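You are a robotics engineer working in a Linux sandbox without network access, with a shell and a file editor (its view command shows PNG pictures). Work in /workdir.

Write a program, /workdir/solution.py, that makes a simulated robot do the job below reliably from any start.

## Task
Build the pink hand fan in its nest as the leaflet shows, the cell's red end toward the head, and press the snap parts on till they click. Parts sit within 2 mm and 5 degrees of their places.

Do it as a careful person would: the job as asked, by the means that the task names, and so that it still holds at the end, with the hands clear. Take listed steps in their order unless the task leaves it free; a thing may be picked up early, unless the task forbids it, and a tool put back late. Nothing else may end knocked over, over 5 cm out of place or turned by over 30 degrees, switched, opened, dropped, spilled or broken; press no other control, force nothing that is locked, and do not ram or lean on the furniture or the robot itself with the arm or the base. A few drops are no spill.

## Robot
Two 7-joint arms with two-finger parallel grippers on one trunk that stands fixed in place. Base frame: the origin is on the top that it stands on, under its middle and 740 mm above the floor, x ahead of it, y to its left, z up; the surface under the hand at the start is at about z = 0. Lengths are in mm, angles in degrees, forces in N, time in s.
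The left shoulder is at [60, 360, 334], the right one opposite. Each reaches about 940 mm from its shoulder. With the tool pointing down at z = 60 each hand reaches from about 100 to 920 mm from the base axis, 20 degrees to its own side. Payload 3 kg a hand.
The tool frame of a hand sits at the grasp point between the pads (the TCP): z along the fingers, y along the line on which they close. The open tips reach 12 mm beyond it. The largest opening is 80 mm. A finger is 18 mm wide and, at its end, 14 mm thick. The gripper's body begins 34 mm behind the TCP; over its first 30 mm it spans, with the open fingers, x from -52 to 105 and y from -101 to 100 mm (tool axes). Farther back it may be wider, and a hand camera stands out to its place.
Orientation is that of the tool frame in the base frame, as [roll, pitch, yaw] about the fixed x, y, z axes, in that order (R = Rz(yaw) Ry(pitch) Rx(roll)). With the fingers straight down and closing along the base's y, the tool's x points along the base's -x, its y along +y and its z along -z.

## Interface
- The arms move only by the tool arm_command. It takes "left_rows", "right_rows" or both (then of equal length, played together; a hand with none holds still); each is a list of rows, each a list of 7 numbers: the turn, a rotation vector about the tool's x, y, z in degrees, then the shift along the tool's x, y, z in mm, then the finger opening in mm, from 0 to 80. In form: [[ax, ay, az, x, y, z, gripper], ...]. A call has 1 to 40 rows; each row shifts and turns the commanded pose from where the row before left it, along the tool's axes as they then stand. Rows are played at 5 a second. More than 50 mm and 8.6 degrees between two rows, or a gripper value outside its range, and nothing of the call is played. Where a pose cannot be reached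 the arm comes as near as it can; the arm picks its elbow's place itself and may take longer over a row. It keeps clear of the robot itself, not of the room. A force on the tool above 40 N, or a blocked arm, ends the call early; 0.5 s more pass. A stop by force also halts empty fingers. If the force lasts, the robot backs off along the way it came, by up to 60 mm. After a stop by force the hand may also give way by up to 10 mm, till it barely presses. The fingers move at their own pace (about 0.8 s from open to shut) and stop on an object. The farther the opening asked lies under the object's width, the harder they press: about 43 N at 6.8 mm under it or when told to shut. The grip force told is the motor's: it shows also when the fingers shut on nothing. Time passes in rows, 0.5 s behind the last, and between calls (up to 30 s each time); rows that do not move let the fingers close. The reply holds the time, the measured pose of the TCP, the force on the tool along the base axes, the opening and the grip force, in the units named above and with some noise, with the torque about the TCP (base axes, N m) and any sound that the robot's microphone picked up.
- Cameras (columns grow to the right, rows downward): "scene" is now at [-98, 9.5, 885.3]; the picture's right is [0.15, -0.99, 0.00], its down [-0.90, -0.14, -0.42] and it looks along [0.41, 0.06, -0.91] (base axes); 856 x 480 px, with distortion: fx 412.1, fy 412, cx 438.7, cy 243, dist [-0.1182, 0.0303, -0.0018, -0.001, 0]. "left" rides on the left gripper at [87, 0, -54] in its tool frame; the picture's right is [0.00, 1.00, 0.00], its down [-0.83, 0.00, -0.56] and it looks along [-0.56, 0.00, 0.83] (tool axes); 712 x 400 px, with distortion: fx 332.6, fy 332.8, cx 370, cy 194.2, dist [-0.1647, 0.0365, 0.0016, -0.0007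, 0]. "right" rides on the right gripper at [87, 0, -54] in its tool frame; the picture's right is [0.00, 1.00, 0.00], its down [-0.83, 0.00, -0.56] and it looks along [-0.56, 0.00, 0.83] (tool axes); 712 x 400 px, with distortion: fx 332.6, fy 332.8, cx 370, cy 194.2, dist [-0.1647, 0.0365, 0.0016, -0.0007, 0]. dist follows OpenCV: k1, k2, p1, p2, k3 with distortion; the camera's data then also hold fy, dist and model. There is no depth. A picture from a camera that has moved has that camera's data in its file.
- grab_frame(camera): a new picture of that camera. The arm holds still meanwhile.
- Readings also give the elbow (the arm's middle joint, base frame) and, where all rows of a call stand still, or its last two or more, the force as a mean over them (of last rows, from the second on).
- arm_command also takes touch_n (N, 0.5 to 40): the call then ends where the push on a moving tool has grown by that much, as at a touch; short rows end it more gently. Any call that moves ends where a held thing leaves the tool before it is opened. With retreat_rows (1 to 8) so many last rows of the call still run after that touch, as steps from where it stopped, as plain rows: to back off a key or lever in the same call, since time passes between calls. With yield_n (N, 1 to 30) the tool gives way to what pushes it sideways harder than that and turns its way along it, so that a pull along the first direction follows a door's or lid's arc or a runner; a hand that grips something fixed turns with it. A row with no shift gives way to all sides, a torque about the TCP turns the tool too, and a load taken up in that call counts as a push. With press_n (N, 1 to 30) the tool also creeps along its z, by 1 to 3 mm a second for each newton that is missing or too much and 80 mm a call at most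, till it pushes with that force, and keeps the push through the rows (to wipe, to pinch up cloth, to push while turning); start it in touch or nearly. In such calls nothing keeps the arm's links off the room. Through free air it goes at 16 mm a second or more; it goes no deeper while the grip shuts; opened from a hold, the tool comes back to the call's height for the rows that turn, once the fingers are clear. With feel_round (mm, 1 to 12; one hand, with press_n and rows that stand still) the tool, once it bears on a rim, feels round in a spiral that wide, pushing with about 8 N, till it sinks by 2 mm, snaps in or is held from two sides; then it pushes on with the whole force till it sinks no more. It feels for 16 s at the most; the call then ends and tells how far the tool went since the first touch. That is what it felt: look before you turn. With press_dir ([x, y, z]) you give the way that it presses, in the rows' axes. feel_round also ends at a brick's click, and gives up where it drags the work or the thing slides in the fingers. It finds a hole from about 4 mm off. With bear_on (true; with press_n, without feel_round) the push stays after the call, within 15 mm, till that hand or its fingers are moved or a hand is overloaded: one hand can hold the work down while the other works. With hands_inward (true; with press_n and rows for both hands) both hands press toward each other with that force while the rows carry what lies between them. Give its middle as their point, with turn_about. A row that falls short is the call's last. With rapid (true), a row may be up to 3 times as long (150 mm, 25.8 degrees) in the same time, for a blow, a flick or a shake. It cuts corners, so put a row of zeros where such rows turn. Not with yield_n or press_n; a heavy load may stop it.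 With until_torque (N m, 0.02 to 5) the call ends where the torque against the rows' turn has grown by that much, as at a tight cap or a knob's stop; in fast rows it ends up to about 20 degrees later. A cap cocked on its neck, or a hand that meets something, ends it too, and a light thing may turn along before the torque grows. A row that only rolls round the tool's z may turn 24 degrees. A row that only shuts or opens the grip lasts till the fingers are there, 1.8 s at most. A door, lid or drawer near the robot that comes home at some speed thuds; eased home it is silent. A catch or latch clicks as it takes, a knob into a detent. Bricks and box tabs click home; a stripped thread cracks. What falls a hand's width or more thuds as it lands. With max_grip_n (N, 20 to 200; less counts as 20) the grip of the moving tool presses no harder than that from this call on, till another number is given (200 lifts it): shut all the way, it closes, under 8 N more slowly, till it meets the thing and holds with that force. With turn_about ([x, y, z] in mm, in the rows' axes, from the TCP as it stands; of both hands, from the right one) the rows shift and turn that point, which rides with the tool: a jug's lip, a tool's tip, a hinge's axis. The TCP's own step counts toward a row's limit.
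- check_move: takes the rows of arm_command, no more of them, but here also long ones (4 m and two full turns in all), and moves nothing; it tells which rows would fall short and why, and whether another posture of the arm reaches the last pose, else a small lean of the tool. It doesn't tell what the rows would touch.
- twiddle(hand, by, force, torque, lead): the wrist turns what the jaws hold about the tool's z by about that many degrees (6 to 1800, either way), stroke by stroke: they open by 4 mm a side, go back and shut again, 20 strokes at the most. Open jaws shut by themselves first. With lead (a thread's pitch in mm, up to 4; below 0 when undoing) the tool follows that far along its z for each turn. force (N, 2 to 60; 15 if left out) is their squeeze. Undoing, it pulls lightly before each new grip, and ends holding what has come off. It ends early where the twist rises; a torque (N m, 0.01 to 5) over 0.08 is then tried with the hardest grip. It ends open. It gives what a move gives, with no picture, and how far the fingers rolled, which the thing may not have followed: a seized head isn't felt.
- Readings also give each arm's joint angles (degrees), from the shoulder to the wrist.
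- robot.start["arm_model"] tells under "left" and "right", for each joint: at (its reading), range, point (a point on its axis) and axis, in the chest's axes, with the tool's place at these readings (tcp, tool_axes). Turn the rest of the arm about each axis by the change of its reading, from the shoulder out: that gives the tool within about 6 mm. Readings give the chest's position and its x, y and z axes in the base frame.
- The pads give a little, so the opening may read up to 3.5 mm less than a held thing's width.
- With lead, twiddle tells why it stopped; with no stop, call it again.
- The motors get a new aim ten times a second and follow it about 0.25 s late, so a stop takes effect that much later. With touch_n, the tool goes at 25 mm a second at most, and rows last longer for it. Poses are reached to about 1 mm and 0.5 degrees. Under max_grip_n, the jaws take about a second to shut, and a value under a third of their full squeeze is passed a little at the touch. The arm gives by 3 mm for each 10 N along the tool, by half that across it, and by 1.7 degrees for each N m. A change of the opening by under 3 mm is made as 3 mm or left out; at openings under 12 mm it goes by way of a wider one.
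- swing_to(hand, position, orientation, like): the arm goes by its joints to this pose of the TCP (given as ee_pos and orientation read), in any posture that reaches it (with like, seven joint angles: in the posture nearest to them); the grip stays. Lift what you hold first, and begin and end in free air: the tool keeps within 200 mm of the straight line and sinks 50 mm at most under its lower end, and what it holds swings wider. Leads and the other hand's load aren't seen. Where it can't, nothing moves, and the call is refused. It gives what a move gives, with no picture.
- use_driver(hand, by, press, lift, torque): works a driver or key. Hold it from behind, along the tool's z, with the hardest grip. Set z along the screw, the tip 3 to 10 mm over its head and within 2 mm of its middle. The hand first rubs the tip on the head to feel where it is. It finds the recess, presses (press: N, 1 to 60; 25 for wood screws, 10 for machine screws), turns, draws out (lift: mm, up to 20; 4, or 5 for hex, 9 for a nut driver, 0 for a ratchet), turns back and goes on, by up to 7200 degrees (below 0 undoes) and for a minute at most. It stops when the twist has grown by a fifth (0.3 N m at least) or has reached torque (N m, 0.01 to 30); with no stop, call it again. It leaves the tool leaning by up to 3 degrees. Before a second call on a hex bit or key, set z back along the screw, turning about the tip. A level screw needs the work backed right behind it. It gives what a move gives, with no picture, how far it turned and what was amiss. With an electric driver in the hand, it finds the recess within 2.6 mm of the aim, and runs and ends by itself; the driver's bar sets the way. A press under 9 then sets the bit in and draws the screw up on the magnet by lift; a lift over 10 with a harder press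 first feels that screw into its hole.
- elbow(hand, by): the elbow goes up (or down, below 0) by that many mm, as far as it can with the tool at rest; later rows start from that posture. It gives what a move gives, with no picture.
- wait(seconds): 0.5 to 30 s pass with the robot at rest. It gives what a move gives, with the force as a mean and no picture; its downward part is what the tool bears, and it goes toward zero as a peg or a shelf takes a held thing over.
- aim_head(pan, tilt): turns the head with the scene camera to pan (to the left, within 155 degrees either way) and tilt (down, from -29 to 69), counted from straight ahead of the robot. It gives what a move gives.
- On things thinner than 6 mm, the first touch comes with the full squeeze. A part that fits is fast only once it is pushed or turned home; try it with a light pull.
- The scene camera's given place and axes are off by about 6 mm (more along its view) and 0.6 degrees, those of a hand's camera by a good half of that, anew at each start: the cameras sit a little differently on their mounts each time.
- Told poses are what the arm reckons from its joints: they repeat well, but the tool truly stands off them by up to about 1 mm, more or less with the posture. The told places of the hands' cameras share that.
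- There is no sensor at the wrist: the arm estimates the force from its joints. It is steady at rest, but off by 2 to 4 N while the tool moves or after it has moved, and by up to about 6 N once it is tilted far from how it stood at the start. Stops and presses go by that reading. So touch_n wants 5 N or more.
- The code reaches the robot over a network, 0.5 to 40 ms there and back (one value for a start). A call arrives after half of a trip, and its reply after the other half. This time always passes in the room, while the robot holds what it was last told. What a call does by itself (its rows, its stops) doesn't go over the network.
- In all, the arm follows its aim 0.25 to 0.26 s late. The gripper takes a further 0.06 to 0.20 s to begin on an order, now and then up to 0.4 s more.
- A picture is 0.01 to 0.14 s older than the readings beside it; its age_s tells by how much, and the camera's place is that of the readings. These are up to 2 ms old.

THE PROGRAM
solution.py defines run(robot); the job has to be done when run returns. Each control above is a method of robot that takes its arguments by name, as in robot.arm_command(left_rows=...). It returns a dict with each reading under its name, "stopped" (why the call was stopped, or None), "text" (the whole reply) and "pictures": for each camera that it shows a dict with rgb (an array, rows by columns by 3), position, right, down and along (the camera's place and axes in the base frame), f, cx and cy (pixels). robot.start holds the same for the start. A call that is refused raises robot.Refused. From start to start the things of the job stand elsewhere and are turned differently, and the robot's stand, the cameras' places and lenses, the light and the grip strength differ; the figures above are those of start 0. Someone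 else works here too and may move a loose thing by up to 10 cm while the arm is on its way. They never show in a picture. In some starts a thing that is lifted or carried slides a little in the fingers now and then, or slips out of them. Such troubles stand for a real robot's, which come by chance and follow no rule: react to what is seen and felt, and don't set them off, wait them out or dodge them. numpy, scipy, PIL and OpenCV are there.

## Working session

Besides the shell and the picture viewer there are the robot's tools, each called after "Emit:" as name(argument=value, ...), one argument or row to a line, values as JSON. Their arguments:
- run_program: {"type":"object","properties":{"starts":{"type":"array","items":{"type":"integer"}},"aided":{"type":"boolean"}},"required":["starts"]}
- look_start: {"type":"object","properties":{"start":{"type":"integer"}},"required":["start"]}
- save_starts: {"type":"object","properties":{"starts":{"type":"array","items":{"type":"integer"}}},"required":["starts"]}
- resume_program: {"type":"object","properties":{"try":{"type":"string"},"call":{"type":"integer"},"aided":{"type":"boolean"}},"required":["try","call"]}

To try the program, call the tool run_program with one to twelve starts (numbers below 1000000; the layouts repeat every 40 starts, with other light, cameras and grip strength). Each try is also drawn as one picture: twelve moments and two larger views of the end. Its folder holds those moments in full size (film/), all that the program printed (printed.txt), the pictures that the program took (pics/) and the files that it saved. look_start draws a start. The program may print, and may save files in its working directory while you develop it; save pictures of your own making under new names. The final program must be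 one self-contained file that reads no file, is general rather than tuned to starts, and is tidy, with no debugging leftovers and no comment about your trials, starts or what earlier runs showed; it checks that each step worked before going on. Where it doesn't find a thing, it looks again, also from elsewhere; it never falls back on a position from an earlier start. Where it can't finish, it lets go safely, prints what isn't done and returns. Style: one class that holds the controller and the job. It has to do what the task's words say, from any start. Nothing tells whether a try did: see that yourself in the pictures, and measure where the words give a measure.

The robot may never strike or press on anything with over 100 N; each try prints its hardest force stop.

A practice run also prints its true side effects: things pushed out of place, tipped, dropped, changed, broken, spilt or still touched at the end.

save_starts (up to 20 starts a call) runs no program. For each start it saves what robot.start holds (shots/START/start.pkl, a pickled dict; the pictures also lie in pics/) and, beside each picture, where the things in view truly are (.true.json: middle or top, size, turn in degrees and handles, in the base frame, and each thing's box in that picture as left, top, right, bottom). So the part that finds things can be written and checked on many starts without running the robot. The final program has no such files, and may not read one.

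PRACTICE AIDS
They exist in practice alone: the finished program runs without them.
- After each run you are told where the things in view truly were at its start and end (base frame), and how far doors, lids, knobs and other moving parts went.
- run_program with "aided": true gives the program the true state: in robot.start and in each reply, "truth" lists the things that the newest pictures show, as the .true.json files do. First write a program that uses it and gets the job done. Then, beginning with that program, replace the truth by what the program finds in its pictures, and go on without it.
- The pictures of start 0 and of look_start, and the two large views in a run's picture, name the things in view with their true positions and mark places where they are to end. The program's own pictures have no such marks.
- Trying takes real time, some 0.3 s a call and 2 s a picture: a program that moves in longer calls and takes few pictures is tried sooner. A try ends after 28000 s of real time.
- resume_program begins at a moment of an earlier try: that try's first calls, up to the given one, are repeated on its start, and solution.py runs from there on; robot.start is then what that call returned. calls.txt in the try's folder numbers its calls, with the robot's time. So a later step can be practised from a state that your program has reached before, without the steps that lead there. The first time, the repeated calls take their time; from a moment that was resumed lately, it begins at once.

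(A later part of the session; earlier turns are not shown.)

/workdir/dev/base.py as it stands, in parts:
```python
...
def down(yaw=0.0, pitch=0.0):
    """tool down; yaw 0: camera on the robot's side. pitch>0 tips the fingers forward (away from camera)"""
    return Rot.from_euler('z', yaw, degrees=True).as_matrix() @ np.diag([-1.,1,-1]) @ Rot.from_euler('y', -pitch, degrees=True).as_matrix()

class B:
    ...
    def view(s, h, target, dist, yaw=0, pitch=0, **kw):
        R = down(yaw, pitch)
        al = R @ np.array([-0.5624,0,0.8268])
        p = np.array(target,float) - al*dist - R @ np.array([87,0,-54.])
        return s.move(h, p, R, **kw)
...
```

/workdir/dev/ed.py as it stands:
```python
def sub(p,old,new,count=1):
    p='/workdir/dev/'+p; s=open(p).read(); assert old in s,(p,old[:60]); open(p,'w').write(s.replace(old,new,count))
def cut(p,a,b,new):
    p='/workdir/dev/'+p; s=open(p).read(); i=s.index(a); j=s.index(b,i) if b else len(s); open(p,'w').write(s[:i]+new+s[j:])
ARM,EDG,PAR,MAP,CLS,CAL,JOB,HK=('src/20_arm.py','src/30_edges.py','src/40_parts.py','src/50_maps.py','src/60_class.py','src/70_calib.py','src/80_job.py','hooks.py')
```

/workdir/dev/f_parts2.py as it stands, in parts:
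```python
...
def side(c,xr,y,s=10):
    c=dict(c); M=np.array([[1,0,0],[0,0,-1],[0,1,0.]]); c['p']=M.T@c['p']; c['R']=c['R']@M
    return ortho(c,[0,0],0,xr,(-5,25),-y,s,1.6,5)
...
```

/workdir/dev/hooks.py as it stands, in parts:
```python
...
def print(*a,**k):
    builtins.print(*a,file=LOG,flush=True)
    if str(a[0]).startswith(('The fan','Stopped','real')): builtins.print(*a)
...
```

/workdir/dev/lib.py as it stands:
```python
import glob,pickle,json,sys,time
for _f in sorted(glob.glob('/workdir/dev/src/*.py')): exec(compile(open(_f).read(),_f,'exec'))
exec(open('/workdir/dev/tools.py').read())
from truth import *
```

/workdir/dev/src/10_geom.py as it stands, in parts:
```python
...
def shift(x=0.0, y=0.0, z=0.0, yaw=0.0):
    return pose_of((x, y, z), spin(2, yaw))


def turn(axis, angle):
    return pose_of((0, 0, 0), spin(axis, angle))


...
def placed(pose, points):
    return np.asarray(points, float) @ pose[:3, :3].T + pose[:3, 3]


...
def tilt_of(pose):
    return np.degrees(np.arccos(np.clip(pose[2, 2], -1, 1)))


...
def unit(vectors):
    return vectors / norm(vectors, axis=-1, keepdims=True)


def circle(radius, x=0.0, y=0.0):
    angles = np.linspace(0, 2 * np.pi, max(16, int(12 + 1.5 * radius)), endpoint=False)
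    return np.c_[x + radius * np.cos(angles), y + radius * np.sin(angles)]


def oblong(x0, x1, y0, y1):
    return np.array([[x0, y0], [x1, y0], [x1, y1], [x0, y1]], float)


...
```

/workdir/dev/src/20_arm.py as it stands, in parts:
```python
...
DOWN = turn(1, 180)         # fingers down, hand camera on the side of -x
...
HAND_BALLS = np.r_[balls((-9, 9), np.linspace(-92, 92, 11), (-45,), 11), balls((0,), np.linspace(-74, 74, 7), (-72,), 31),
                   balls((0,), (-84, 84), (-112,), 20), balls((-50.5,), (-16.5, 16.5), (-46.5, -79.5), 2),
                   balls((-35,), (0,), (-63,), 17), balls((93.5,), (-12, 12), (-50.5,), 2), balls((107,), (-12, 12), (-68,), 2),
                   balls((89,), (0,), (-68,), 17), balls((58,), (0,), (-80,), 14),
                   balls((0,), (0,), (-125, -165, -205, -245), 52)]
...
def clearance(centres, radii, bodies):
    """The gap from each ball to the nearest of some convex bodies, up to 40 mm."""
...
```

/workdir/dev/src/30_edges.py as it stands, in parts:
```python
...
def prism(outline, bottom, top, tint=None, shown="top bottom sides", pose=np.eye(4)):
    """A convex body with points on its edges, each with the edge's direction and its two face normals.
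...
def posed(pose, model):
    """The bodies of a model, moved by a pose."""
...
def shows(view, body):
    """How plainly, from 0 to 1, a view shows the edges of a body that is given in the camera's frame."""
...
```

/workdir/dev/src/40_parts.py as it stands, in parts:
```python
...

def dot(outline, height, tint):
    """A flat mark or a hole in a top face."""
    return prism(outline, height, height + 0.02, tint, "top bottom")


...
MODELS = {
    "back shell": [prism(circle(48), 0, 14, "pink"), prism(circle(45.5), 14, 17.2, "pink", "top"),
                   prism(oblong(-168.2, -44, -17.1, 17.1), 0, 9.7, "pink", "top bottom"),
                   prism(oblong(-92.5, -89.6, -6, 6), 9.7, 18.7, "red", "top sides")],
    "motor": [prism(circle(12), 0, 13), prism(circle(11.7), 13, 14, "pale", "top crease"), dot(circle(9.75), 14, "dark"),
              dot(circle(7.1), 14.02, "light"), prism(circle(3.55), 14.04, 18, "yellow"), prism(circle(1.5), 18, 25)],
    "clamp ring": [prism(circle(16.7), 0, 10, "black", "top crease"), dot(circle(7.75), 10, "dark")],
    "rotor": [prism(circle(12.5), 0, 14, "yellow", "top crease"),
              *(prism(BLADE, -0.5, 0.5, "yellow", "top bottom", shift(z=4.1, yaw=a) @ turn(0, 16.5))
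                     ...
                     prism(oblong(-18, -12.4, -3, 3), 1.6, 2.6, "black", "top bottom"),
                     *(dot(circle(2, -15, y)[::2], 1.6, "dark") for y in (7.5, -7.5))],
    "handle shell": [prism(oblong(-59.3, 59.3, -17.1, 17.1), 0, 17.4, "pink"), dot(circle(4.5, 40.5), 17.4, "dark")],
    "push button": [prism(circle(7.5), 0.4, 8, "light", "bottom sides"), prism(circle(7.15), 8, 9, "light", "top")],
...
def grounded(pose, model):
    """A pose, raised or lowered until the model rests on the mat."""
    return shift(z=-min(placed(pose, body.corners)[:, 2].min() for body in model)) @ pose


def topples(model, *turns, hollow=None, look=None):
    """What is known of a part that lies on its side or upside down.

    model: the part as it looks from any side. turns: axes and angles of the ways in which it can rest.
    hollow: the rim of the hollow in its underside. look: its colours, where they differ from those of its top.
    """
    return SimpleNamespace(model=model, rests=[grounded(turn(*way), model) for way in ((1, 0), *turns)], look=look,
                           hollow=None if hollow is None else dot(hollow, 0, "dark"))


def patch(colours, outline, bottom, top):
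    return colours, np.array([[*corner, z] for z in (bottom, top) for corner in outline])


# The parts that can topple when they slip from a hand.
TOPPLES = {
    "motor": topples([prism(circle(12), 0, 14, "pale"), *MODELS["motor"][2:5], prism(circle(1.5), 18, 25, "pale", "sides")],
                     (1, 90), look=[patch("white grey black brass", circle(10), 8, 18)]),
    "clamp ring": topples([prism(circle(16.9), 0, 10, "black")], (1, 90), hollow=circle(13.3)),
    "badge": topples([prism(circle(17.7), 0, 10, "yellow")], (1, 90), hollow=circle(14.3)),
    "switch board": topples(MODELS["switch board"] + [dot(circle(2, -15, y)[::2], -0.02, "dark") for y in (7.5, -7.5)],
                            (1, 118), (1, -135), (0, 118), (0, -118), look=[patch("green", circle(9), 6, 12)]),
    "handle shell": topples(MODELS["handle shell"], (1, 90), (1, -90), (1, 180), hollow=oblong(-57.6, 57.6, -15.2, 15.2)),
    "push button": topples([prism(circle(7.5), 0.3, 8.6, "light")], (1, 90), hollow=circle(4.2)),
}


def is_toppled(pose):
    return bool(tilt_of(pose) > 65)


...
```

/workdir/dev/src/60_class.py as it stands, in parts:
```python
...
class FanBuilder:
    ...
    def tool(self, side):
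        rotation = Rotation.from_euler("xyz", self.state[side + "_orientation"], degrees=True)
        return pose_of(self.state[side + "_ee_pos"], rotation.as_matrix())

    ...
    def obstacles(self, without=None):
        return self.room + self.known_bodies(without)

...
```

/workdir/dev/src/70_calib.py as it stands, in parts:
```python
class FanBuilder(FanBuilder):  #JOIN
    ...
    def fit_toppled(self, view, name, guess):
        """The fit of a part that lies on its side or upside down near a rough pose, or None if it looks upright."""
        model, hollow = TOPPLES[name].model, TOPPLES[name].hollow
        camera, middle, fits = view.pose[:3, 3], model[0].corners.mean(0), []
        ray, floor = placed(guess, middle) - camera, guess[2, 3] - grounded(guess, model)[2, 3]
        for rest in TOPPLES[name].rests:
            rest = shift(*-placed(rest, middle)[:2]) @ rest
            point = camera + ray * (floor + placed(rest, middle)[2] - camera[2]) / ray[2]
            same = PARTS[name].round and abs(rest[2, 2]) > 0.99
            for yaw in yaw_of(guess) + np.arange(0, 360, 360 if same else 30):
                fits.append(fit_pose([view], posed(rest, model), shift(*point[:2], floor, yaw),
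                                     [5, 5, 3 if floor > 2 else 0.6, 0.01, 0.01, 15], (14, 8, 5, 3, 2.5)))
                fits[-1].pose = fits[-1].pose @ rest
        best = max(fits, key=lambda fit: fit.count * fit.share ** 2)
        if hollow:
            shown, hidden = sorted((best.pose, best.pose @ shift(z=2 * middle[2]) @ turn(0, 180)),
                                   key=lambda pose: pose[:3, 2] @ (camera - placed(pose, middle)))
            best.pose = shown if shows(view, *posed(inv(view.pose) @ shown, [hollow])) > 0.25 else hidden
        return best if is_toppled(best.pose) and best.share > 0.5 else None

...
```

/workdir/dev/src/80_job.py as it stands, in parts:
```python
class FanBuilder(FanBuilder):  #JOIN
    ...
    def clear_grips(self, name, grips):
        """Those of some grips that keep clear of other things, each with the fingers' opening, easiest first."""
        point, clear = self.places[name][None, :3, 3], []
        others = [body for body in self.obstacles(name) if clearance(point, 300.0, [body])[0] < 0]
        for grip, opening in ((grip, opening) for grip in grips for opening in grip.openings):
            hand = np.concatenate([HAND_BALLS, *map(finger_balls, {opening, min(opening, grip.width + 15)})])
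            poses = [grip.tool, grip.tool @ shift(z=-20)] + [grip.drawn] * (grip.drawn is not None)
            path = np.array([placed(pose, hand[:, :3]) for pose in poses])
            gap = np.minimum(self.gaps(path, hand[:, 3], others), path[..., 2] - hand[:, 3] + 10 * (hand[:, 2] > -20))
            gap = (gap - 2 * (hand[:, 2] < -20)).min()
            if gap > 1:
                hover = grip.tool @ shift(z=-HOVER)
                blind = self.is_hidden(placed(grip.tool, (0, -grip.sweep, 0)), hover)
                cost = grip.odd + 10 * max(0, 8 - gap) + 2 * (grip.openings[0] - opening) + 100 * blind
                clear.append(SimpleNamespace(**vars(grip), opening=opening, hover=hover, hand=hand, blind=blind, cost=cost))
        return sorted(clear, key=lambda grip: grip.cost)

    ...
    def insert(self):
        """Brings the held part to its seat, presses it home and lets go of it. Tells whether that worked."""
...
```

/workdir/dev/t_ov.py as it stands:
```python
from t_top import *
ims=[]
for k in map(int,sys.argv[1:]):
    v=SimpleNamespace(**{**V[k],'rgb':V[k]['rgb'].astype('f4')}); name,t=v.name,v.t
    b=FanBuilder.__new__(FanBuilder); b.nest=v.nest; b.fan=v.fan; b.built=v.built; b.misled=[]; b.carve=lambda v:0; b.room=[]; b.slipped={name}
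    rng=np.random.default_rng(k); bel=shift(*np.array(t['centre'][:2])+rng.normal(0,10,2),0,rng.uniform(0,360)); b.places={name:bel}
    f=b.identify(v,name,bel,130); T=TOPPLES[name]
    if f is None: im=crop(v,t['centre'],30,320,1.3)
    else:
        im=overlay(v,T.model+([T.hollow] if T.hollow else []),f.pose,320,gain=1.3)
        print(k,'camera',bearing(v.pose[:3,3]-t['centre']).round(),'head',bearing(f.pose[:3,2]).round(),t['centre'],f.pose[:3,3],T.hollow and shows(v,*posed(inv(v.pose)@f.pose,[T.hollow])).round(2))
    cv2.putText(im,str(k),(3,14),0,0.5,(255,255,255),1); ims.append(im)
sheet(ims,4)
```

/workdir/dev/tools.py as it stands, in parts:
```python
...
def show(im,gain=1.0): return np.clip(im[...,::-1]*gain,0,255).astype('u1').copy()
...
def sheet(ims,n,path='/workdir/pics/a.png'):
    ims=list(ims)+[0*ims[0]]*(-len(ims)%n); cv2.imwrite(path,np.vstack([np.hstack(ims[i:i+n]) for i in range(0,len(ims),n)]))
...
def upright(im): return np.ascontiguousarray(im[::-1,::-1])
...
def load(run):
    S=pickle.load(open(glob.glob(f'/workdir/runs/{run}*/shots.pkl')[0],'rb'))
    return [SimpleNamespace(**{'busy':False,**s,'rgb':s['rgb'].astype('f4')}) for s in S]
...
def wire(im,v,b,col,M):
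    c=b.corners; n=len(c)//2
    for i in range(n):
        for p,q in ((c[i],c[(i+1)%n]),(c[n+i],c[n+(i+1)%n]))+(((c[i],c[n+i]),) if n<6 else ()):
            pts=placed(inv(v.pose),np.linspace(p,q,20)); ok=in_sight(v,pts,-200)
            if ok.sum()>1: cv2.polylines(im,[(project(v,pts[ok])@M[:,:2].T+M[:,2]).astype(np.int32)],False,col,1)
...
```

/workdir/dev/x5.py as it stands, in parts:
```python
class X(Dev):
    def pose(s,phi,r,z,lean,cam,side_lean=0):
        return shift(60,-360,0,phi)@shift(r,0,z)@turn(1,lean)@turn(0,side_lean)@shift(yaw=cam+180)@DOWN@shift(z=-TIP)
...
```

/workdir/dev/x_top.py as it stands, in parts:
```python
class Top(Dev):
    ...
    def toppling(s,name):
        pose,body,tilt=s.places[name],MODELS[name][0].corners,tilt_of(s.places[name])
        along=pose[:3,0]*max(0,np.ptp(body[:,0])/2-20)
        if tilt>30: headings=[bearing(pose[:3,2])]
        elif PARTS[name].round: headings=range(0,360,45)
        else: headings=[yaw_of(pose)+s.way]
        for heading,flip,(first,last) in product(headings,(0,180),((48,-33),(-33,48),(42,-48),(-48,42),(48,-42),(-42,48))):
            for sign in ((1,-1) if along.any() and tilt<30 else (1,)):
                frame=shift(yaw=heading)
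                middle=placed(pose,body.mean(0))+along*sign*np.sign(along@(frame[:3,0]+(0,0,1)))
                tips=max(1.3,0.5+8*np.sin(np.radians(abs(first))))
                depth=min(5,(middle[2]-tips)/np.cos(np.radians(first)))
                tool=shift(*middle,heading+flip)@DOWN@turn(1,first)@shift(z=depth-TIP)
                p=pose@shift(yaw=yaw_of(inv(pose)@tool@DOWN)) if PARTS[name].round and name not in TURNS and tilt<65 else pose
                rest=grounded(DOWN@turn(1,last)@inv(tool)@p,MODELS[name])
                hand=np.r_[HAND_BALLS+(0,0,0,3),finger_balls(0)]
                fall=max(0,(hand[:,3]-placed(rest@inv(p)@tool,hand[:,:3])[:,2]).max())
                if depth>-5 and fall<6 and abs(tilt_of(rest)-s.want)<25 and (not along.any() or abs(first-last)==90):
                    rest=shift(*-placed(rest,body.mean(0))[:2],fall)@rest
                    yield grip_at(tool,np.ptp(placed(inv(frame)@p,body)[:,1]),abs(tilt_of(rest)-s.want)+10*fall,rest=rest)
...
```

View /workdir/pics/a.png

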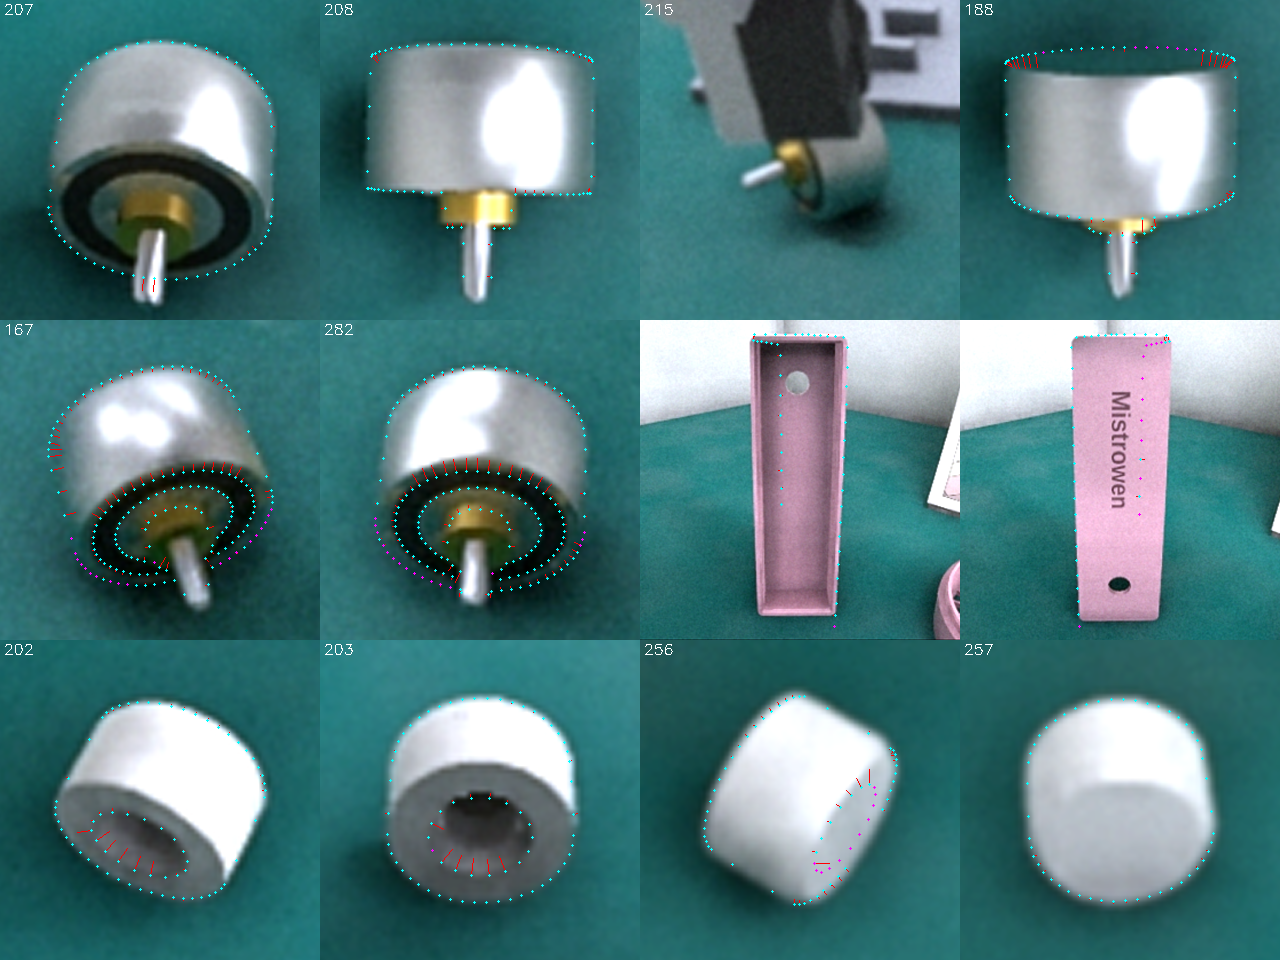

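```bash
cd /workdir/dev; cat > /tmp/e.py <<'E'
from ed import *
sub(CAL,'''        best = max(fits, key=lambda fit: fit.count * fit.share ** 2)
        if hollow:
            shown, hidden = sorted((best.pose, best.pose @ shift(z=2 * middle[2]) @ turn(0, 180)),
                                   key=lambda pose: pose[:3, 2] @ (camera - placed(pose, middle)))
            best.pose = shown if shows(view, *posed(inv(view.pose) @ shown, [hollow])) > 0.25 else hidden
''','''        best = max(fits, key=lambda fit: fit.count * fit.share ** (2 if hollow else 1))
        if hollow:
            sight = unit(placed(best.pose, middle) - camera)
            solid_side, open_side = sorted((best.pose, best.pose @ shift(z=2 * middle[2]) @ turn(0, 180)),
                                           key=lambda pose: pose[:3, 2] @ sight)
            if is_toppled(guess) and open_side[:3, 2] @ sight < 0.4:
                best.pose = open_side if open_side[:3, 2] @ guess[:3, 2] > 0 else solid_side
            else:
                best.pose = open_side if shows(view, *posed(inv(view.pose) @ open_side, [hollow])) > 0.25 else solid_side
''')
E
PYTHONPATH=. python /tmp/e.py; (OMP_NUM_THREADS=1 timeout 570 python t_top.py quiet > /tmp/top.txt 2>&1 &) ; cd ..; f(){ awk -v p="$2" 'f||$0~p{f=1;print}' runs/034_start$1/log.txt | grep -vE "^ fit|handy|^#####.*seen" | cut -c1-150 | head -$3; echo; }; f 243 "topple switch board" 14; f 243 "topple handle" 18; f 249 "topple push" 22; f 240 "topple push" 22
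```

```text
########## topple switch board [90] 494
--- move aside switch board {}
 grip switch board ('left', 33, 'aside', 27, -62, 0, '', '', '', [71, 39, 1, 103, -1, 38, 11]) 0.1
 grip switch board ('left', 19, 'aside', 27, -62, 0, '', '', '', [71, 39, 1, 103, -1, 38, 11]) 0.1
 take True 505 11.0 42.2
 lower 2.1 [[-0.6, 0.0, 0.3], [-0.5, 0.0, 0.2], [-0.4, -0.8, 10.1]] [ 0.3 -0.1  2.2] 512
 aside switch board True [ 187.6  -145.68  -45.33]
--- move aside switch board {}
 grip switch board None 0.0
 grip switch board None 0.0
 grip switch board None 0.0
 grip switch board None 0.0
##### laid 90 False switch board true ([185.0, -142.0, 10.0], 0, -135.0) mine (array([ 184.4, -142.8,    0.8]), 0)
 grip switch board ('left', 20, 'direct', 27, -20, 0, '', '', '', [75, 25, 0, 131, 0, 25, 55]) 0.1

########## topple handle shell [90, 180] 532
--- move aside handle shell {}
 grip handle shell ('right', 135, 'aside', 49, 70, 0, '', '', '', [68, 69, -2, 47, 2, 64, -3]) 0.1
 grip handle shell ('right', 96, 'aside', 49, 72, 0, '', '', '', [67, 70, 2, 46, -3, 64, -3]) 0.1
 take True 546 33.4 41.5
 lower -0.0 [[0.1, 0.4, 0.2], [0.3, 0.1, -0.1], [0.0, -0.0, 8.0]] [1.8 0.7 1.1] 553
 aside handle shell True [188.37 155.1   90.03]
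--- move aside handle shell {}
 grip handle shell ('left', 127, 'aside', np.float64(49.19999999999999), -90, 48, '', '', '', [69, 17, 0, 152, -19, 59, -5]) 0.3
 grip handle shell ('left', 90, 'aside', np.float64(49.20001259142657), -90, 48, '', '', '', [69, 17, 0, 152, -19, 59, -5]) 0.3
 take False 568 48.7 0.2
 grip handle shell ('right', 283, 'aside', np.float64(49.20001259142657), -90, 48, '', '', '', [75, 26, 0, 133, 156, 28, 11]) 0.3
 grip handle shell ('right', 221, 'aside', np.float64(49.20001090261391), -90, 48, '', '', '', [75, 26, 0, 133, 157, 28, 11]) 0.3
 take False 581 50.4 0.2
 grip handle shell None 0.3
 grip handle shell None 0.3
 grip handle shell None 0.3
 grip handle shell None 0.3

########## topple push button [90] 425
--- move aside push button {}
 grip push button ('right', 47, 'aside', 30, 40, 0, '', '', '', [75, 18, -1, 144, 1, 18, 33]) 0.8
 grip push button ('right', 2, 'aside', 30, 40, 0, '', '', '', [75, 18, -1, 144, 1, 18, 33]) 0.2
 take True 438 14.0 29.8
 lower 0.2 [[0.1, 0.2, 0.0], [0.1, 0.4, 0.4], [-0.2, 0.3, 8.2]] [-1.9  1.   1.8] 444
 aside push button True [237.35 155.01  45.1 ]
--- move aside push button {}
 grip push button ('left', 101, 'aside', np.float64(29.965031537858067), 0, 48, '', '', '', [31, 21, 0, 143, 26, 62, 9]) 0.7
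 grip push button ('left', 69, 'aside', np.float64(29.965052791105563), 0, 48, '', '', '', [31, 21, 0, 143, 25, 62, 9]) 0.5
 take False 460 29.9 0.0
 grip push button ('right', 116, 'aside', np.float64(29.965031537858067), 0, 48, '', '', '', [54, 44, 1, 99, 39, 73, 31]) 0.7
 grip push button ('right', 80, 'aside', np.float64(29.9650369001387), 0, 48, '', '', '', [54, 44, 2, 100, 39, 72, 31]) 0.9
 take False 474 29.9 0.1
 grip push button ('left', 102, 'aside', np.float64(29.965031537858067), 0, 48, '', '', '', [31, 21, 0, 144, 26, 61, 9]) 0.8
 grip push button ('left', 71, 'aside', np.float64(29.96504167439423), 0, 48, '', '', '', [31, 20, 1, 146, 26, 60, 9]) 0.7
 take False 488 29.9 0.0
 grip push button ('right', 117, 'aside', np.float64(29.965031537858067), 0, 48, '', '', '', [55, 43, 2, 101, 40, 72, 31]) 0.9
 grip push button ('right', 81, 'aside', np.float64(29.965057295153372), 0, 48, '', '', '', [57, 43, 1, 102, 41, 71, 31]) 0.9
 take False 502 29.9 0.0
 grip push button ('left', 106, 'aside', np.float64(29.965031537858067), 0, 48, '', '', '', [29, 19, 3, 148, 26, 59, 9]) 1.0
 grip push button ('left', 74, 'aside', np.float64(29.965048113865635), 0, 48, '', '', '', [30, 19, 3, 149, 27, 59, 9]) 0.8

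########## topple push button [90] 527
--- move aside push button {}
 grip push button ('left', 29, 'aside', 30, 140, 0, '', '', '', [75, 30, 0, 121, 0, 29, -145]) 1.0
  route left [ 208. -196.   64.] 3 0 0.5
 grip push button ('left', 1, 'aside', 30, 140, 0, '', '', '', [75, 30, 0, 121, 0, 29, -145]) 0.5
 take True 540 13.9 34.5
 lower -0.4 [[0.4, 0.3, 0.1], [-0.2, 0.2, 0.1], [0.2, -0.4, 7.6]] [-1.3 -1.6  1.2] 546
 aside push button True [ 413.57 -145.15   -0.  ]
--- move aside push button {}
 grip push button ('right', 232, 'aside', np.float64(29.965031537858067), -90, 48, '', '', '', [-32, 25, 42, 150, 83, 32, 17]) 0.3
 grip push button ('right', 174, 'aside', np.float64(29.965034654336932), -90, 48, '', '', '', [-32, 25, 42, 150, 83, 32, 17]) 0.2
 take False 563 29.9 0.0
 grip push button None 0.2
 grip push button None 0.0
 grip push button None 0.0
 grip push button None 0.0
##### laid 90 False push button true ([208.0, -196.0, 5.0], 0, -66.0) mine (array([447.5, -61.7,   7.4]), 90)
 grip push button None 2.2
 grip push button None 0.1
 grip push button None 0.1
 grip push button None 0.1
##### END None after 0 push button true ([208.0, -196.0, 5.0], 0, -66.0) mine (array([447.3, -61.9,   8. ]), 90)
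```

```bash
cd /workdir/dev; sed -n 1,40p src/20_arm.py | grep -n -A14 "^def balls"; grep -n -A12 "^HAND_BALLS" src/20_arm.py;  grep -n -A8 "^def finger_balls" src/20_arm.py; ls ../runs/034_start249 | head; sed -n 470,476p ../runs/034_start249/calls.txt | cut -c1-250; cat > /tmp/v.py <<'E'
from lib import *
ims=[]
for run,tag,n in (('034_start249','hover push button',4),('034_start243','hover handle shell',4)):
    S=[(i,v) for i,v in enumerate(load(run)) if v.tag==tag and v.camera!='scene' and tilt_of(v.tool@DOWN)>40][:2]
    for i,v in S:
        im=show(v.rgb,1.3); n=tag[6:]
        for b in posed(v.places[n],MODELS[n])[:1]: wire(im,v,b,(0,255,255),np.eye(3)[:2])
        ims.append(upright(im)); print(run,i,v.camera,v.tool[:3,3],v.tool[:3,2],v.tool[:3,0],v.places[n][:3,3],v.time)
sheet(ims,2)
E
PYTHONPATH=. python /tmp/v.py
```

```text
78:HAND_BALLS = np.r_[balls((-9, 9), np.linspace(-92, 92, 11), (-45,), 11), balls((0,), np.linspace(-74, 74, 7), (-72,), 31),
79-                   balls((0,), (-84, 84), (-112,), 20), balls((-50.5,), (-16.5, 16.5), (-46.5, -79.5), 2),
80-                   balls((-35,), (0,), (-63,), 17), balls((93.5,), (-12, 12), (-50.5,), 2), balls((107,), (-12, 12), (-68,), 2),
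81-                   balls((89,), (0,), (-68,), 17), balls((58,), (0,), (-80,), 14),
82-                   balls((0,), (0,), (-125, -165, -205, -245), 52)]
83-
84-
85-def arm_balls(side, joints, in_tool):
86-    """The arm from the elbow on, and the given balls of the tool frame, for an array of postures."""
87-    frames = link_frames(side, joints)
88-    elbow, wrist, (tcp, axes) = frames[3][0], frames[5][0], frames[7]
89-    across = 45 * frames[4][1][..., 1]
90-    links = [elbow + share * (wrist - elbow) for share in np.linspace(0, 1, 7)] + [wrist + across, wrist - across]
69:def finger_balls(opening):
70-    """The fingers as balls (x, y, z, radius) in the tool frame."""
71-    half = opening / 2
72-    one = np.r_[balls((-6, 0, 6), (half + 3, half + 11), (TIP - 3, 0), 3), balls((-4, 4), (half + 17,), (-14,), 7),
73-                balls((-4, 4), (half + 30,), (-30,), 9)]
74-    return np.r_[one, one * (1, -1, 1, 1)]
75-
76-
77-# The gripper's body, the block at its back, the hand camera on its stalk, and the wrist.
calls.txt
film
film.png
log.txt
pics
printed.txt
shots.pkl
solution.py
470 825.1 s arm_command
471 826.9 s arm_command
472 828.6 s swing_to
473 830.4 s swing_to
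474 832.7 s swing_to
475 833.7 s wait
476 833.7 s grab_frameTraceback (most recent call last):
  File "/tmp/v.py", line 1, in <module>
    from lib import *
  File "/workdir/dev/lib.py", line 2, in <module>
    for _f in sorted(glob.glob('/workdir/dev/src/*.py')): exec(compile(open(_f).read(),_f,'exec'))
                                                          ~~~~^^^^^^^^^^^^^^^^^^^^^^^^^^^^^^^^^^^^
  File "/workdir/dev/src/00_head.py", line 8, in <module>
    import cv2
ModuleNotFoundError: No module named 'cv2'
```

View /workdir/pics/a.png

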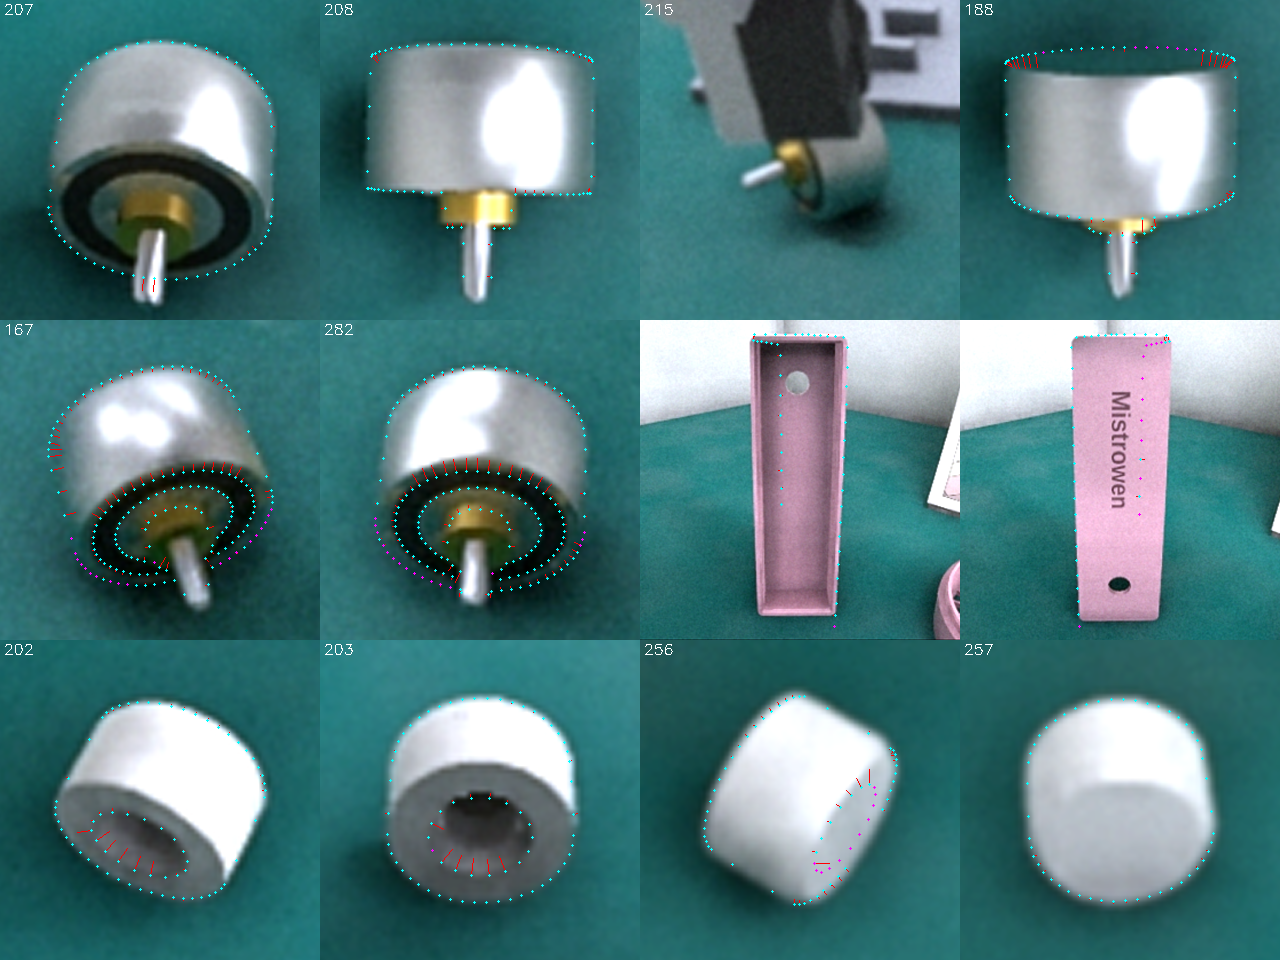

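```bash
cd /workdir/dev; cp /tmp/v.py v_tmp.py; python v_tmp.py; cat /tmp/top.txt; awk -v p="topple handle" 'f||$0~p{f=1;print}' ../runs/034_start243/log.txt | sed -n 10,24p | cut -c1-140; awk '$2>880 && $2<935' ../runs/034_start243/calls.txt | tr '\n' ';' | cut -c1-1500
```

```text
034_start249 77 left [286.1 155.1  48.5] [-0.74 -0.   -0.67] [-0.67  0.    0.74] [237.35 155.01   0.  ] 833.7
034_start249 78 right [286.2 155.4  48.3] [-0.74 -0.   -0.67] [-0.67  0.    0.74] [237.46 155.1    0.  ] 852.4
034_start243 97 left [188.6 151.1  48.2] [-0.    0.74 -0.67] [0.   0.67 0.74] [188.37 155.1    0.  ] 1005.1
034_start243 98 right [187.9 149.8  48.1] [ 0.    0.74 -0.67] [0.   0.67 0.74] [188.18 154.01   0.  ] 1024.7
 aside handle shell True [188.37 155.1   90.03]
--- move aside handle shell {}
 grip handle shell ('left', 127, 'aside', np.float64(49.19999999999999), -90, 48, '', '', '', [69, 17, 0, 152, -19, 59, -5]) 0.3
 fit handle shell [188.33 180.46   0.  ] -90 tilt 0 0.54 43
 fit handle shell [317.01 210.51  -0.  ] 5 tilt 0 0.51 33
 fit handle shell [188.18 154.01   0.  ] 90 tilt 0 1.0 63
##### seen True handle shell true ([188.0, 155.0, 9.0], 0, 0.0) mine (array([188.2, 154. ,   8.7]), 0)
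 grip handle shell ('left', 90, 'aside', np.float64(49.20001259142657), -90, 48, '', '', '', [69, 17, 0, 152, -19, 59, -5]) 0.3
 take False 568 48.7 0.2
 grip handle shell ('right', 283, 'aside', np.float64(49.20001259142657), -90, 48, '', '', '', [75, 26, 0, 133, 156, 28, 11]) 0.3
 fit handle shell [188.8  189.22   0.01] -90 tilt 0 0.51 38
 fit handle shell [281.22 205.11  -0.  ] 6 tilt 0 0.19 17
 fit handle shell [188.57 154.68   0.01] 90 tilt 0 1.0 59
##### seen True handle shell true ([188.0, 155.0, 9.0], 0, 0.0) mine (array([188.6, 154.7,   8.7]), 0)
 grip handle shell ('right', 221, 'aside', np.float64(49.20001090261391), -90, 48, '', '', '', [75, 26, 0, 133, 157, 28, 11]) 0.3
493 883.1 s swing_to;494 884.6 s swing_to;495 884.6 s check_move;496 885.3 s arm_command;497 886.6 s arm_command;498 887.8 s arm_command;499 888.7 s arm_command;500 890.1 s arm_command;501 891.0 s arm_command;502 892.5 s arm_command;503 894.5 s arm_command;504 896.9 s swing_to;505 897.9 s wait;506 897.9 s grab_frame;507 899.8 s arm_command;508 901.4 s swing_to;509 902.4 s wait;510 902.4 s grab_frame;511 904.2 s arm_command;512 904.2 s check_move;513 905.4 s arm_command;514 907.0 s swing_to;515 908.0 s wait;516 908.0 s grab_frame;517 910.4 s arm_command;518 910.4 s check_move;519 911.7 s arm_command;520 913.4 s arm_command;521 914.5 s arm_command;522 915.6 s arm_command;523 916.8 s arm_command;524 917.9 s arm_command;525 921.3 s swing_to;526 923.8 s swing_to;527 923.8 s check_move;528 924.5 s arm_command;529 925.9 s arm_command;530 927.0 s arm_command;531 928.1 s arm_command;532 930.3 s arm_command;533 931.2 s arm_command;534 932.7 s arm_command;535 934.6 s swing_to;
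```

View /workdir/pics/a.png

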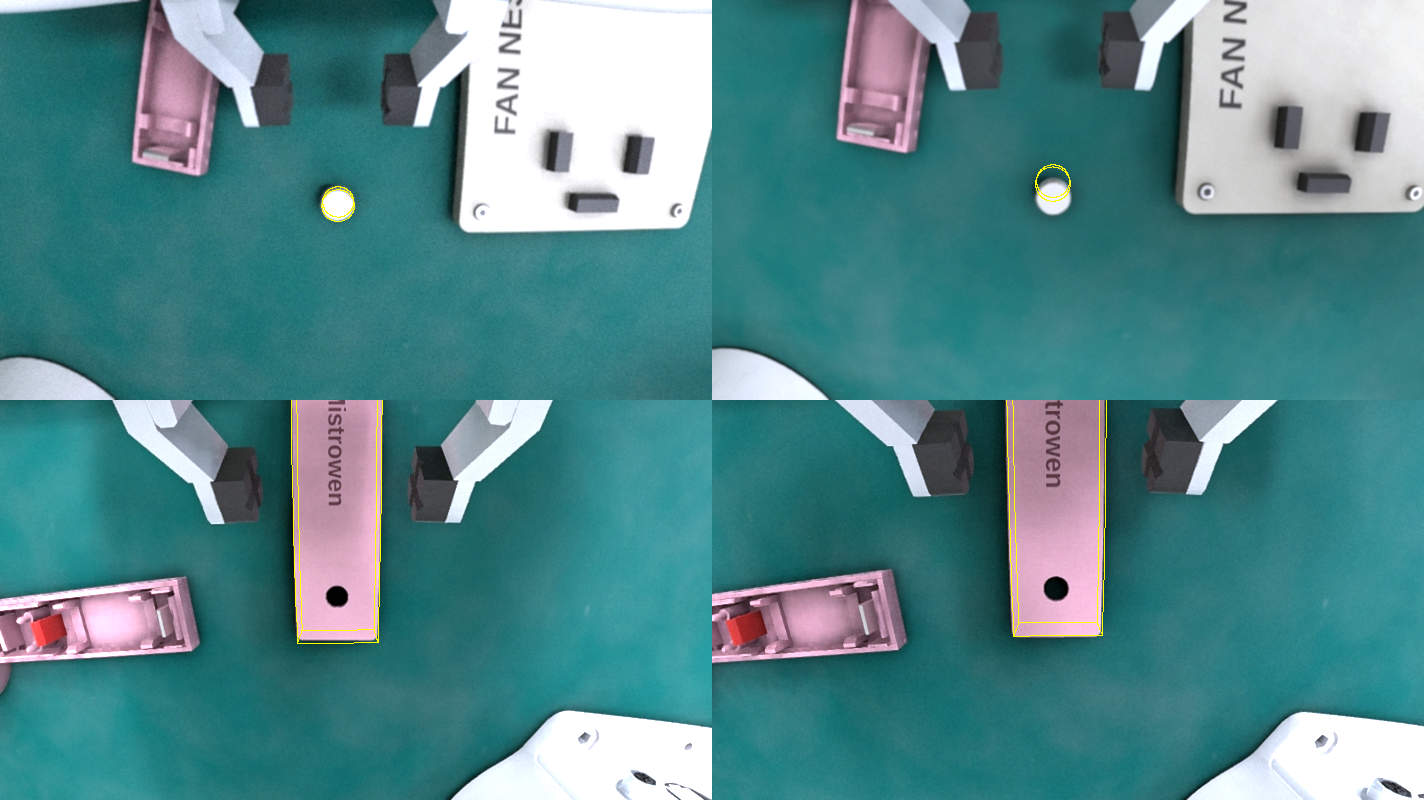

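```bash
cd /workdir/dev; cat > /tmp/e.py <<'E'
from ed import *
sub(JOB,'''        others = [body for body in self.obstacles(name) if clearance(point, 300.0, [body])[0] < 0]
''','''        others = [body for body in self.obstacles(name) if clearance(point, 300.0, [body])[0] < 0]
        itself = posed(self.places[name], MODELS[name])
''')
sub(JOB,'''            if gap > 1:
                hover''','''            if gap > 1 and clearance(path[0, :len(HAND_BALLS)], HAND_BALLS[:, 3], itself).min() > 0:
                hover''')
E
python - <<'E'
import sys; sys.path.insert(0,'.'); exec(open('/tmp/e.py').read())
E
sed -i 's/depth>-5 and/depth>-0.7 and/' x_top.py; sleep 200; cat /tmp/top.txt; timeout 300 python t_r3.py
```

```text
BAD 243 252 50 badge tilt 0 yaw 81 got 180 head -150 err [1.  1.2 0.8] 0.90 74
BAD 276 256 31 badge tilt 0 yaw 52 got 180 head 117 err [ 0.4  0.2 -0.2] 0.93 76
BAD 198 243 97 handle shell tilt 0 yaw 0 got 16 head -1 err [-0.1 21.1 -4.3] 0.62 50
BAD 222 249 70 handle shell tilt 0 yaw 180 got 7 head -4 err [-0.4 21.7  3. ] 0.52 47
BAD 251 252 66 handle shell tilt 0 yaw 90 got 0 head -179 err [-26.8   0.5  -0.3] 0.60 44
BAD 295 262 68 handle shell tilt 90 yaw 135 got 90 head -26 err [-24.1 -20.2   1.4] 0.89 48
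BAD 299 262 72 handle shell tilt 90 yaw 135 got 90 head 114 err [-23.6 -24.4   1.6] 0.89 50
BAD 209 243 124 motor tilt 90 yaw -135 got 90 head -44 err [ 9.7 -9.5 -2. ] 0.87 59
BAD 215 249 17 motor tilt 90 NOT FOUND
BAD 80 220 45 push button tilt 0 yaw -113 got 180 head -88 err [-0.2 -0.3 -0.1] 0.76 38
BAD 201 243 106 push button tilt 0 yaw -49 got 180 head 83 err [ 0.1 -2.6 -0.3] 0.96 48
BAD 255 252 77 push button tilt 0 yaw 125 got 180 head 117 err [ 1.9 -1.9  0.2] 0.74 37
304 shots 12 bad 1.134046527900194
motor 90 64 left 103 rest 81
    spot [ 333.5 -115.6   11.9] tilt 81 hand 33 1.1
motor 180 4 right 120 rest 162
    spot [236.  -45.1  24.3] tilt 162 hand 33 1.0
clamp ring 90 16 right 107 rest 81
    spot [284.5 -73.6  16.5] tilt 81 hand 48 0.8
clamp ring 180 4 left 192 rest 162
    spot [336.9 -69.1  14.7] tilt 162 hand 48 0.9
badge 90 16 right 68 rest 81
    spot [284.5 -73.7  17. ] tilt 81 hand 48 0.7
badge 180 4 left 128 rest 162
    spot [336.9 -69.1  15. ] tilt 162 hand 48 0.8
switch board 90 0 NO GRIP
handle shell 90 14 NO GRIP
push button 90 0 NO GRIP
switch board 90 0 NO GRIP
```

```bash
cd /workdir/dev; python t_ov.py 243 276 80 201 255 209 198 251
```

```text
243 camera 43.0 head -150.0 [413.0, -270.0, 5.0] [ 414.   -268.84   10.9 ] 0.35
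276 camera -49.0 head 117.0 [532.0, -454.0, 5.0] [ 532.39 -453.77    9.87] 0.52
80 camera 84.0 head -88.0 [149.0, -269.0, 5.0] [ 148.79 -269.27    9.58] 0.31
201 camera -92.0 head 83.0 [467.0, -191.0, 5.0] [ 467.08 -193.62    9.41] 0.34
255 camera -48.0 head 117.0 [473.0, -401.0, 5.0] [ 474.87 -402.92    9.91] 0.64
209 camera 134.0 head -44.0 [457.0, -265.0, 12.0] [ 457.75 -265.71   10.01] None
198 camera 94.0 head -1.0 [188.0, 155.0, 9.0] [185.54 176.11  -3.72] 0.0
251 camera 175.0 head -179.0 [289.0, 179.0, 9.0] [262.22 179.46   0.01] -0.02
```

View /workdir/pics/a.png

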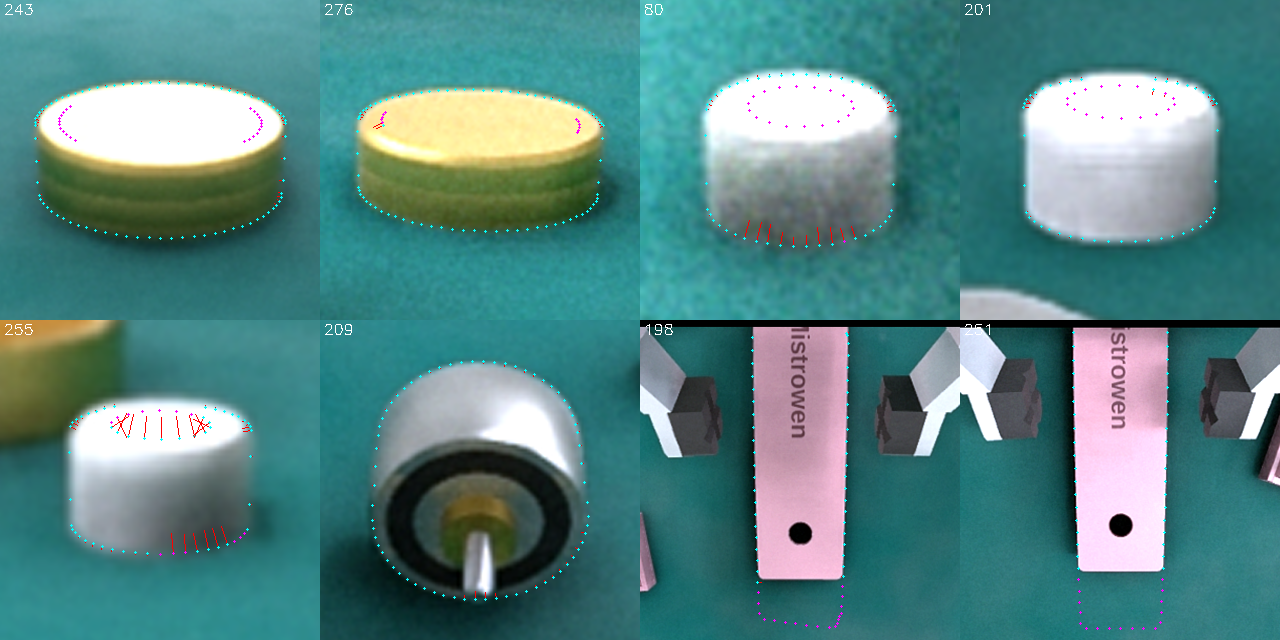

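```bash
cd /workdir/dev; cat > ee <<'E'
#!/bin/bash
cd /workdir/dev; python -c "import sys; sys.path.insert(0,'.'); exec(open('/tmp/e.py').read())"
E
chmod +x ee; cat > /tmp/e.py <<'E'
from ed import *
cut(CAL,'        best = max(fits, key=lambda fit: fit.count * fit.share ** (2','        return best if is_toppled','''        best = max(fits, key=lambda fit: fit.count * fit.share ** (1 if name == "motor" else 2))
        if mark:
            normal, sight = unit(mark.corners.mean(0) - middle), unit(placed(best.pose, middle) - camera)
            ways = best.pose, best.pose @ shift(z=2 * middle[2]) @ turn(0, 180)
            shown, hidden = sorted(ways, key=lambda pose: pose[:3, :3] @ normal @ sight)
            if abs(best.pose[:3, 2] @ sight) > 0.45:
                best.pose = shown if shows(view, *posed(inv(view.pose) @ shown, [mark])) > 0.25 else hidden
            elif is_toppled(guess):
                best.pose = max(ways, key=lambda pose: pose[:3, 2] @ guess[:3, 2])
''')
sub(CAL,'model, hollow = TOPPLES[name].model, TOPPLES[name].hollow','model, mark = TOPPLES[name].model, TOPPLES[name].mark')
cut(PAR,'def topples(model','def patch(','''def topples(model, *turns, mark=None, look=None):
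    """What is known of a part that lies on its side or upside down.

    model: the part as it looks from any side. turns: axes and angles of the ways in which it can rest.
    mark: an outline that only its top or only its underside has. look: its colours, where they are not its top's.
    """
    rests = [grounded(turn(*way), model) for way in ((1, 0), *turns)]
    return SimpleNamespace(model=model, rests=rests, mark=mark, look=look)


''')
cut(PAR,'TOPPLES = {','def is_toppled(','''TOPPLES = {
    "motor": topples([prism(circle(12), 0, 14, "pale"), *MODELS["motor"][2:5], prism(circle(1.5), 18, 25, "pale", "sides")],
                     (1, 90), mark=MODELS["motor"][3], look=[patch("white grey black brass", circle(10), 8, 18)]),
    "clamp ring": topples([prism(circle(16.9), 0, 10, "black")], (1, 90), mark=dot(circle(13.3), 0)),
    "badge": topples([prism(circle(17.7), 0, 10, "yellow")], (1, 90), mark=dot(circle(14.3), 0)),
    "switch board": topples(MODELS["switch board"] + [dot(circle(2, -15, y)[::2], -0.02) for y in (7.5, -7.5)],
                            (1, 118), (1, -135), (0, 118), (0, -118), look=[patch("green", circle(9), 6, 12)]),
    "handle shell": topples(MODELS["handle shell"], (1, 90), (1, -90), (1, 180), mark=dot(oblong(-57.6, 57.6, -15.2, 15.2), 0)),
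    "push button": topples([prism(circle(7.5), 0.3, 8.6, "light")], (1, 90), mark=dot(circle(4.2), 0)),
}


''')
sub(PAR,'def dot(outline, height, tint):','def dot(outline, height, tint="dark"):')
s=open(PAR).read().replace(', 14, "dark"),',', 14),').replace(', 10, "dark")],\n    "rotor"',', 10)],\n    "rotor"').replace(', 1.6, "dark") for',', 1.6) for').replace(', 17.4, "dark")]',', 17.4)]'); open(PAR,'w').write(s)
E
./ee; grep -n "dot(" src/40_parts.py | cut -c1-150; sed -i 's/T.hollow/T.mark/g' t_ov.py; OMP_NUM_THREADS=1 timeout 570 python t_top.py quiet
```

```text
13:def dot(outline, height, tint="dark"):
23:    "motor": [prism(circle(12), 0, 13), prism(circle(11.7), 13, 14, "pale", "top crease"), dot(circle(9.75), 14),
24:              dot(circle(7.1), 14.02, "light"), prism(circle(3.55), 14.04, 18, "yellow"), prism(circle(1.5), 18, 25)],
25:    "clamp ring": [prism(circle(16.7), 0, 10, "black", "top crease"), dot(circle(7.75), 10)],
37:                     *(dot(circle(2, -15, y)[::2], 1.6) for y in (7.5, -7.5))],
38:    "handle shell": [prism(oblong(-59.3, 59.3, -17.1, 17.1), 0, 17.4, "pink"), dot(circle(4.5, 40.5), 17.4)],
66:    "clamp ring": topples([prism(circle(16.9), 0, 10, "black")], (1, 90), mark=dot(circle(13.3), 0)),
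67:    "badge": topples([prism(circle(17.7), 0, 10, "yellow")], (1, 90), mark=dot(circle(14.3), 0)),
68:    "switch board": topples(MODELS["switch board"] + [dot(circle(2, -15, y)[::2], -0.02) for y in (7.5, -7.5)],
70:    "handle shell": topples(MODELS["handle shell"], (1, 90), (1, -90), (1, 180), mark=dot(oblong(-57.6, 57.6, -15.2, 15.2), 0)),
71:    "push button": topples([prism(circle(7.5), 0.3, 8.6, "light")], (1, 90), mark=dot(circle(4.2), 0)),
BAD 198 243 97 handle shell tilt 0 yaw 0 got 16 head -1 err [-0.1 21.1 -4.3] 0.62 50
BAD 222 249 70 handle shell tilt 0 yaw 180 got 7 head -4 err [-0.4 21.7  3. ] 0.52 47
BAD 251 252 66 handle shell tilt 0 yaw 90 got 0 head -179 err [-26.8   0.5  -0.3] 0.60 44
BAD 295 262 68 handle shell tilt 90 yaw 135 got 90 head 154 err [-24.1 -20.1   1.4] 0.89 48
BAD 299 262 72 handle shell tilt 90 yaw 135 got 90 head -66 err [-23.6 -24.4   1.6] 0.89 50
BAD 215 249 17 motor tilt 90 NOT FOUND
304 shots 6 bad 1.2516644761750573
```

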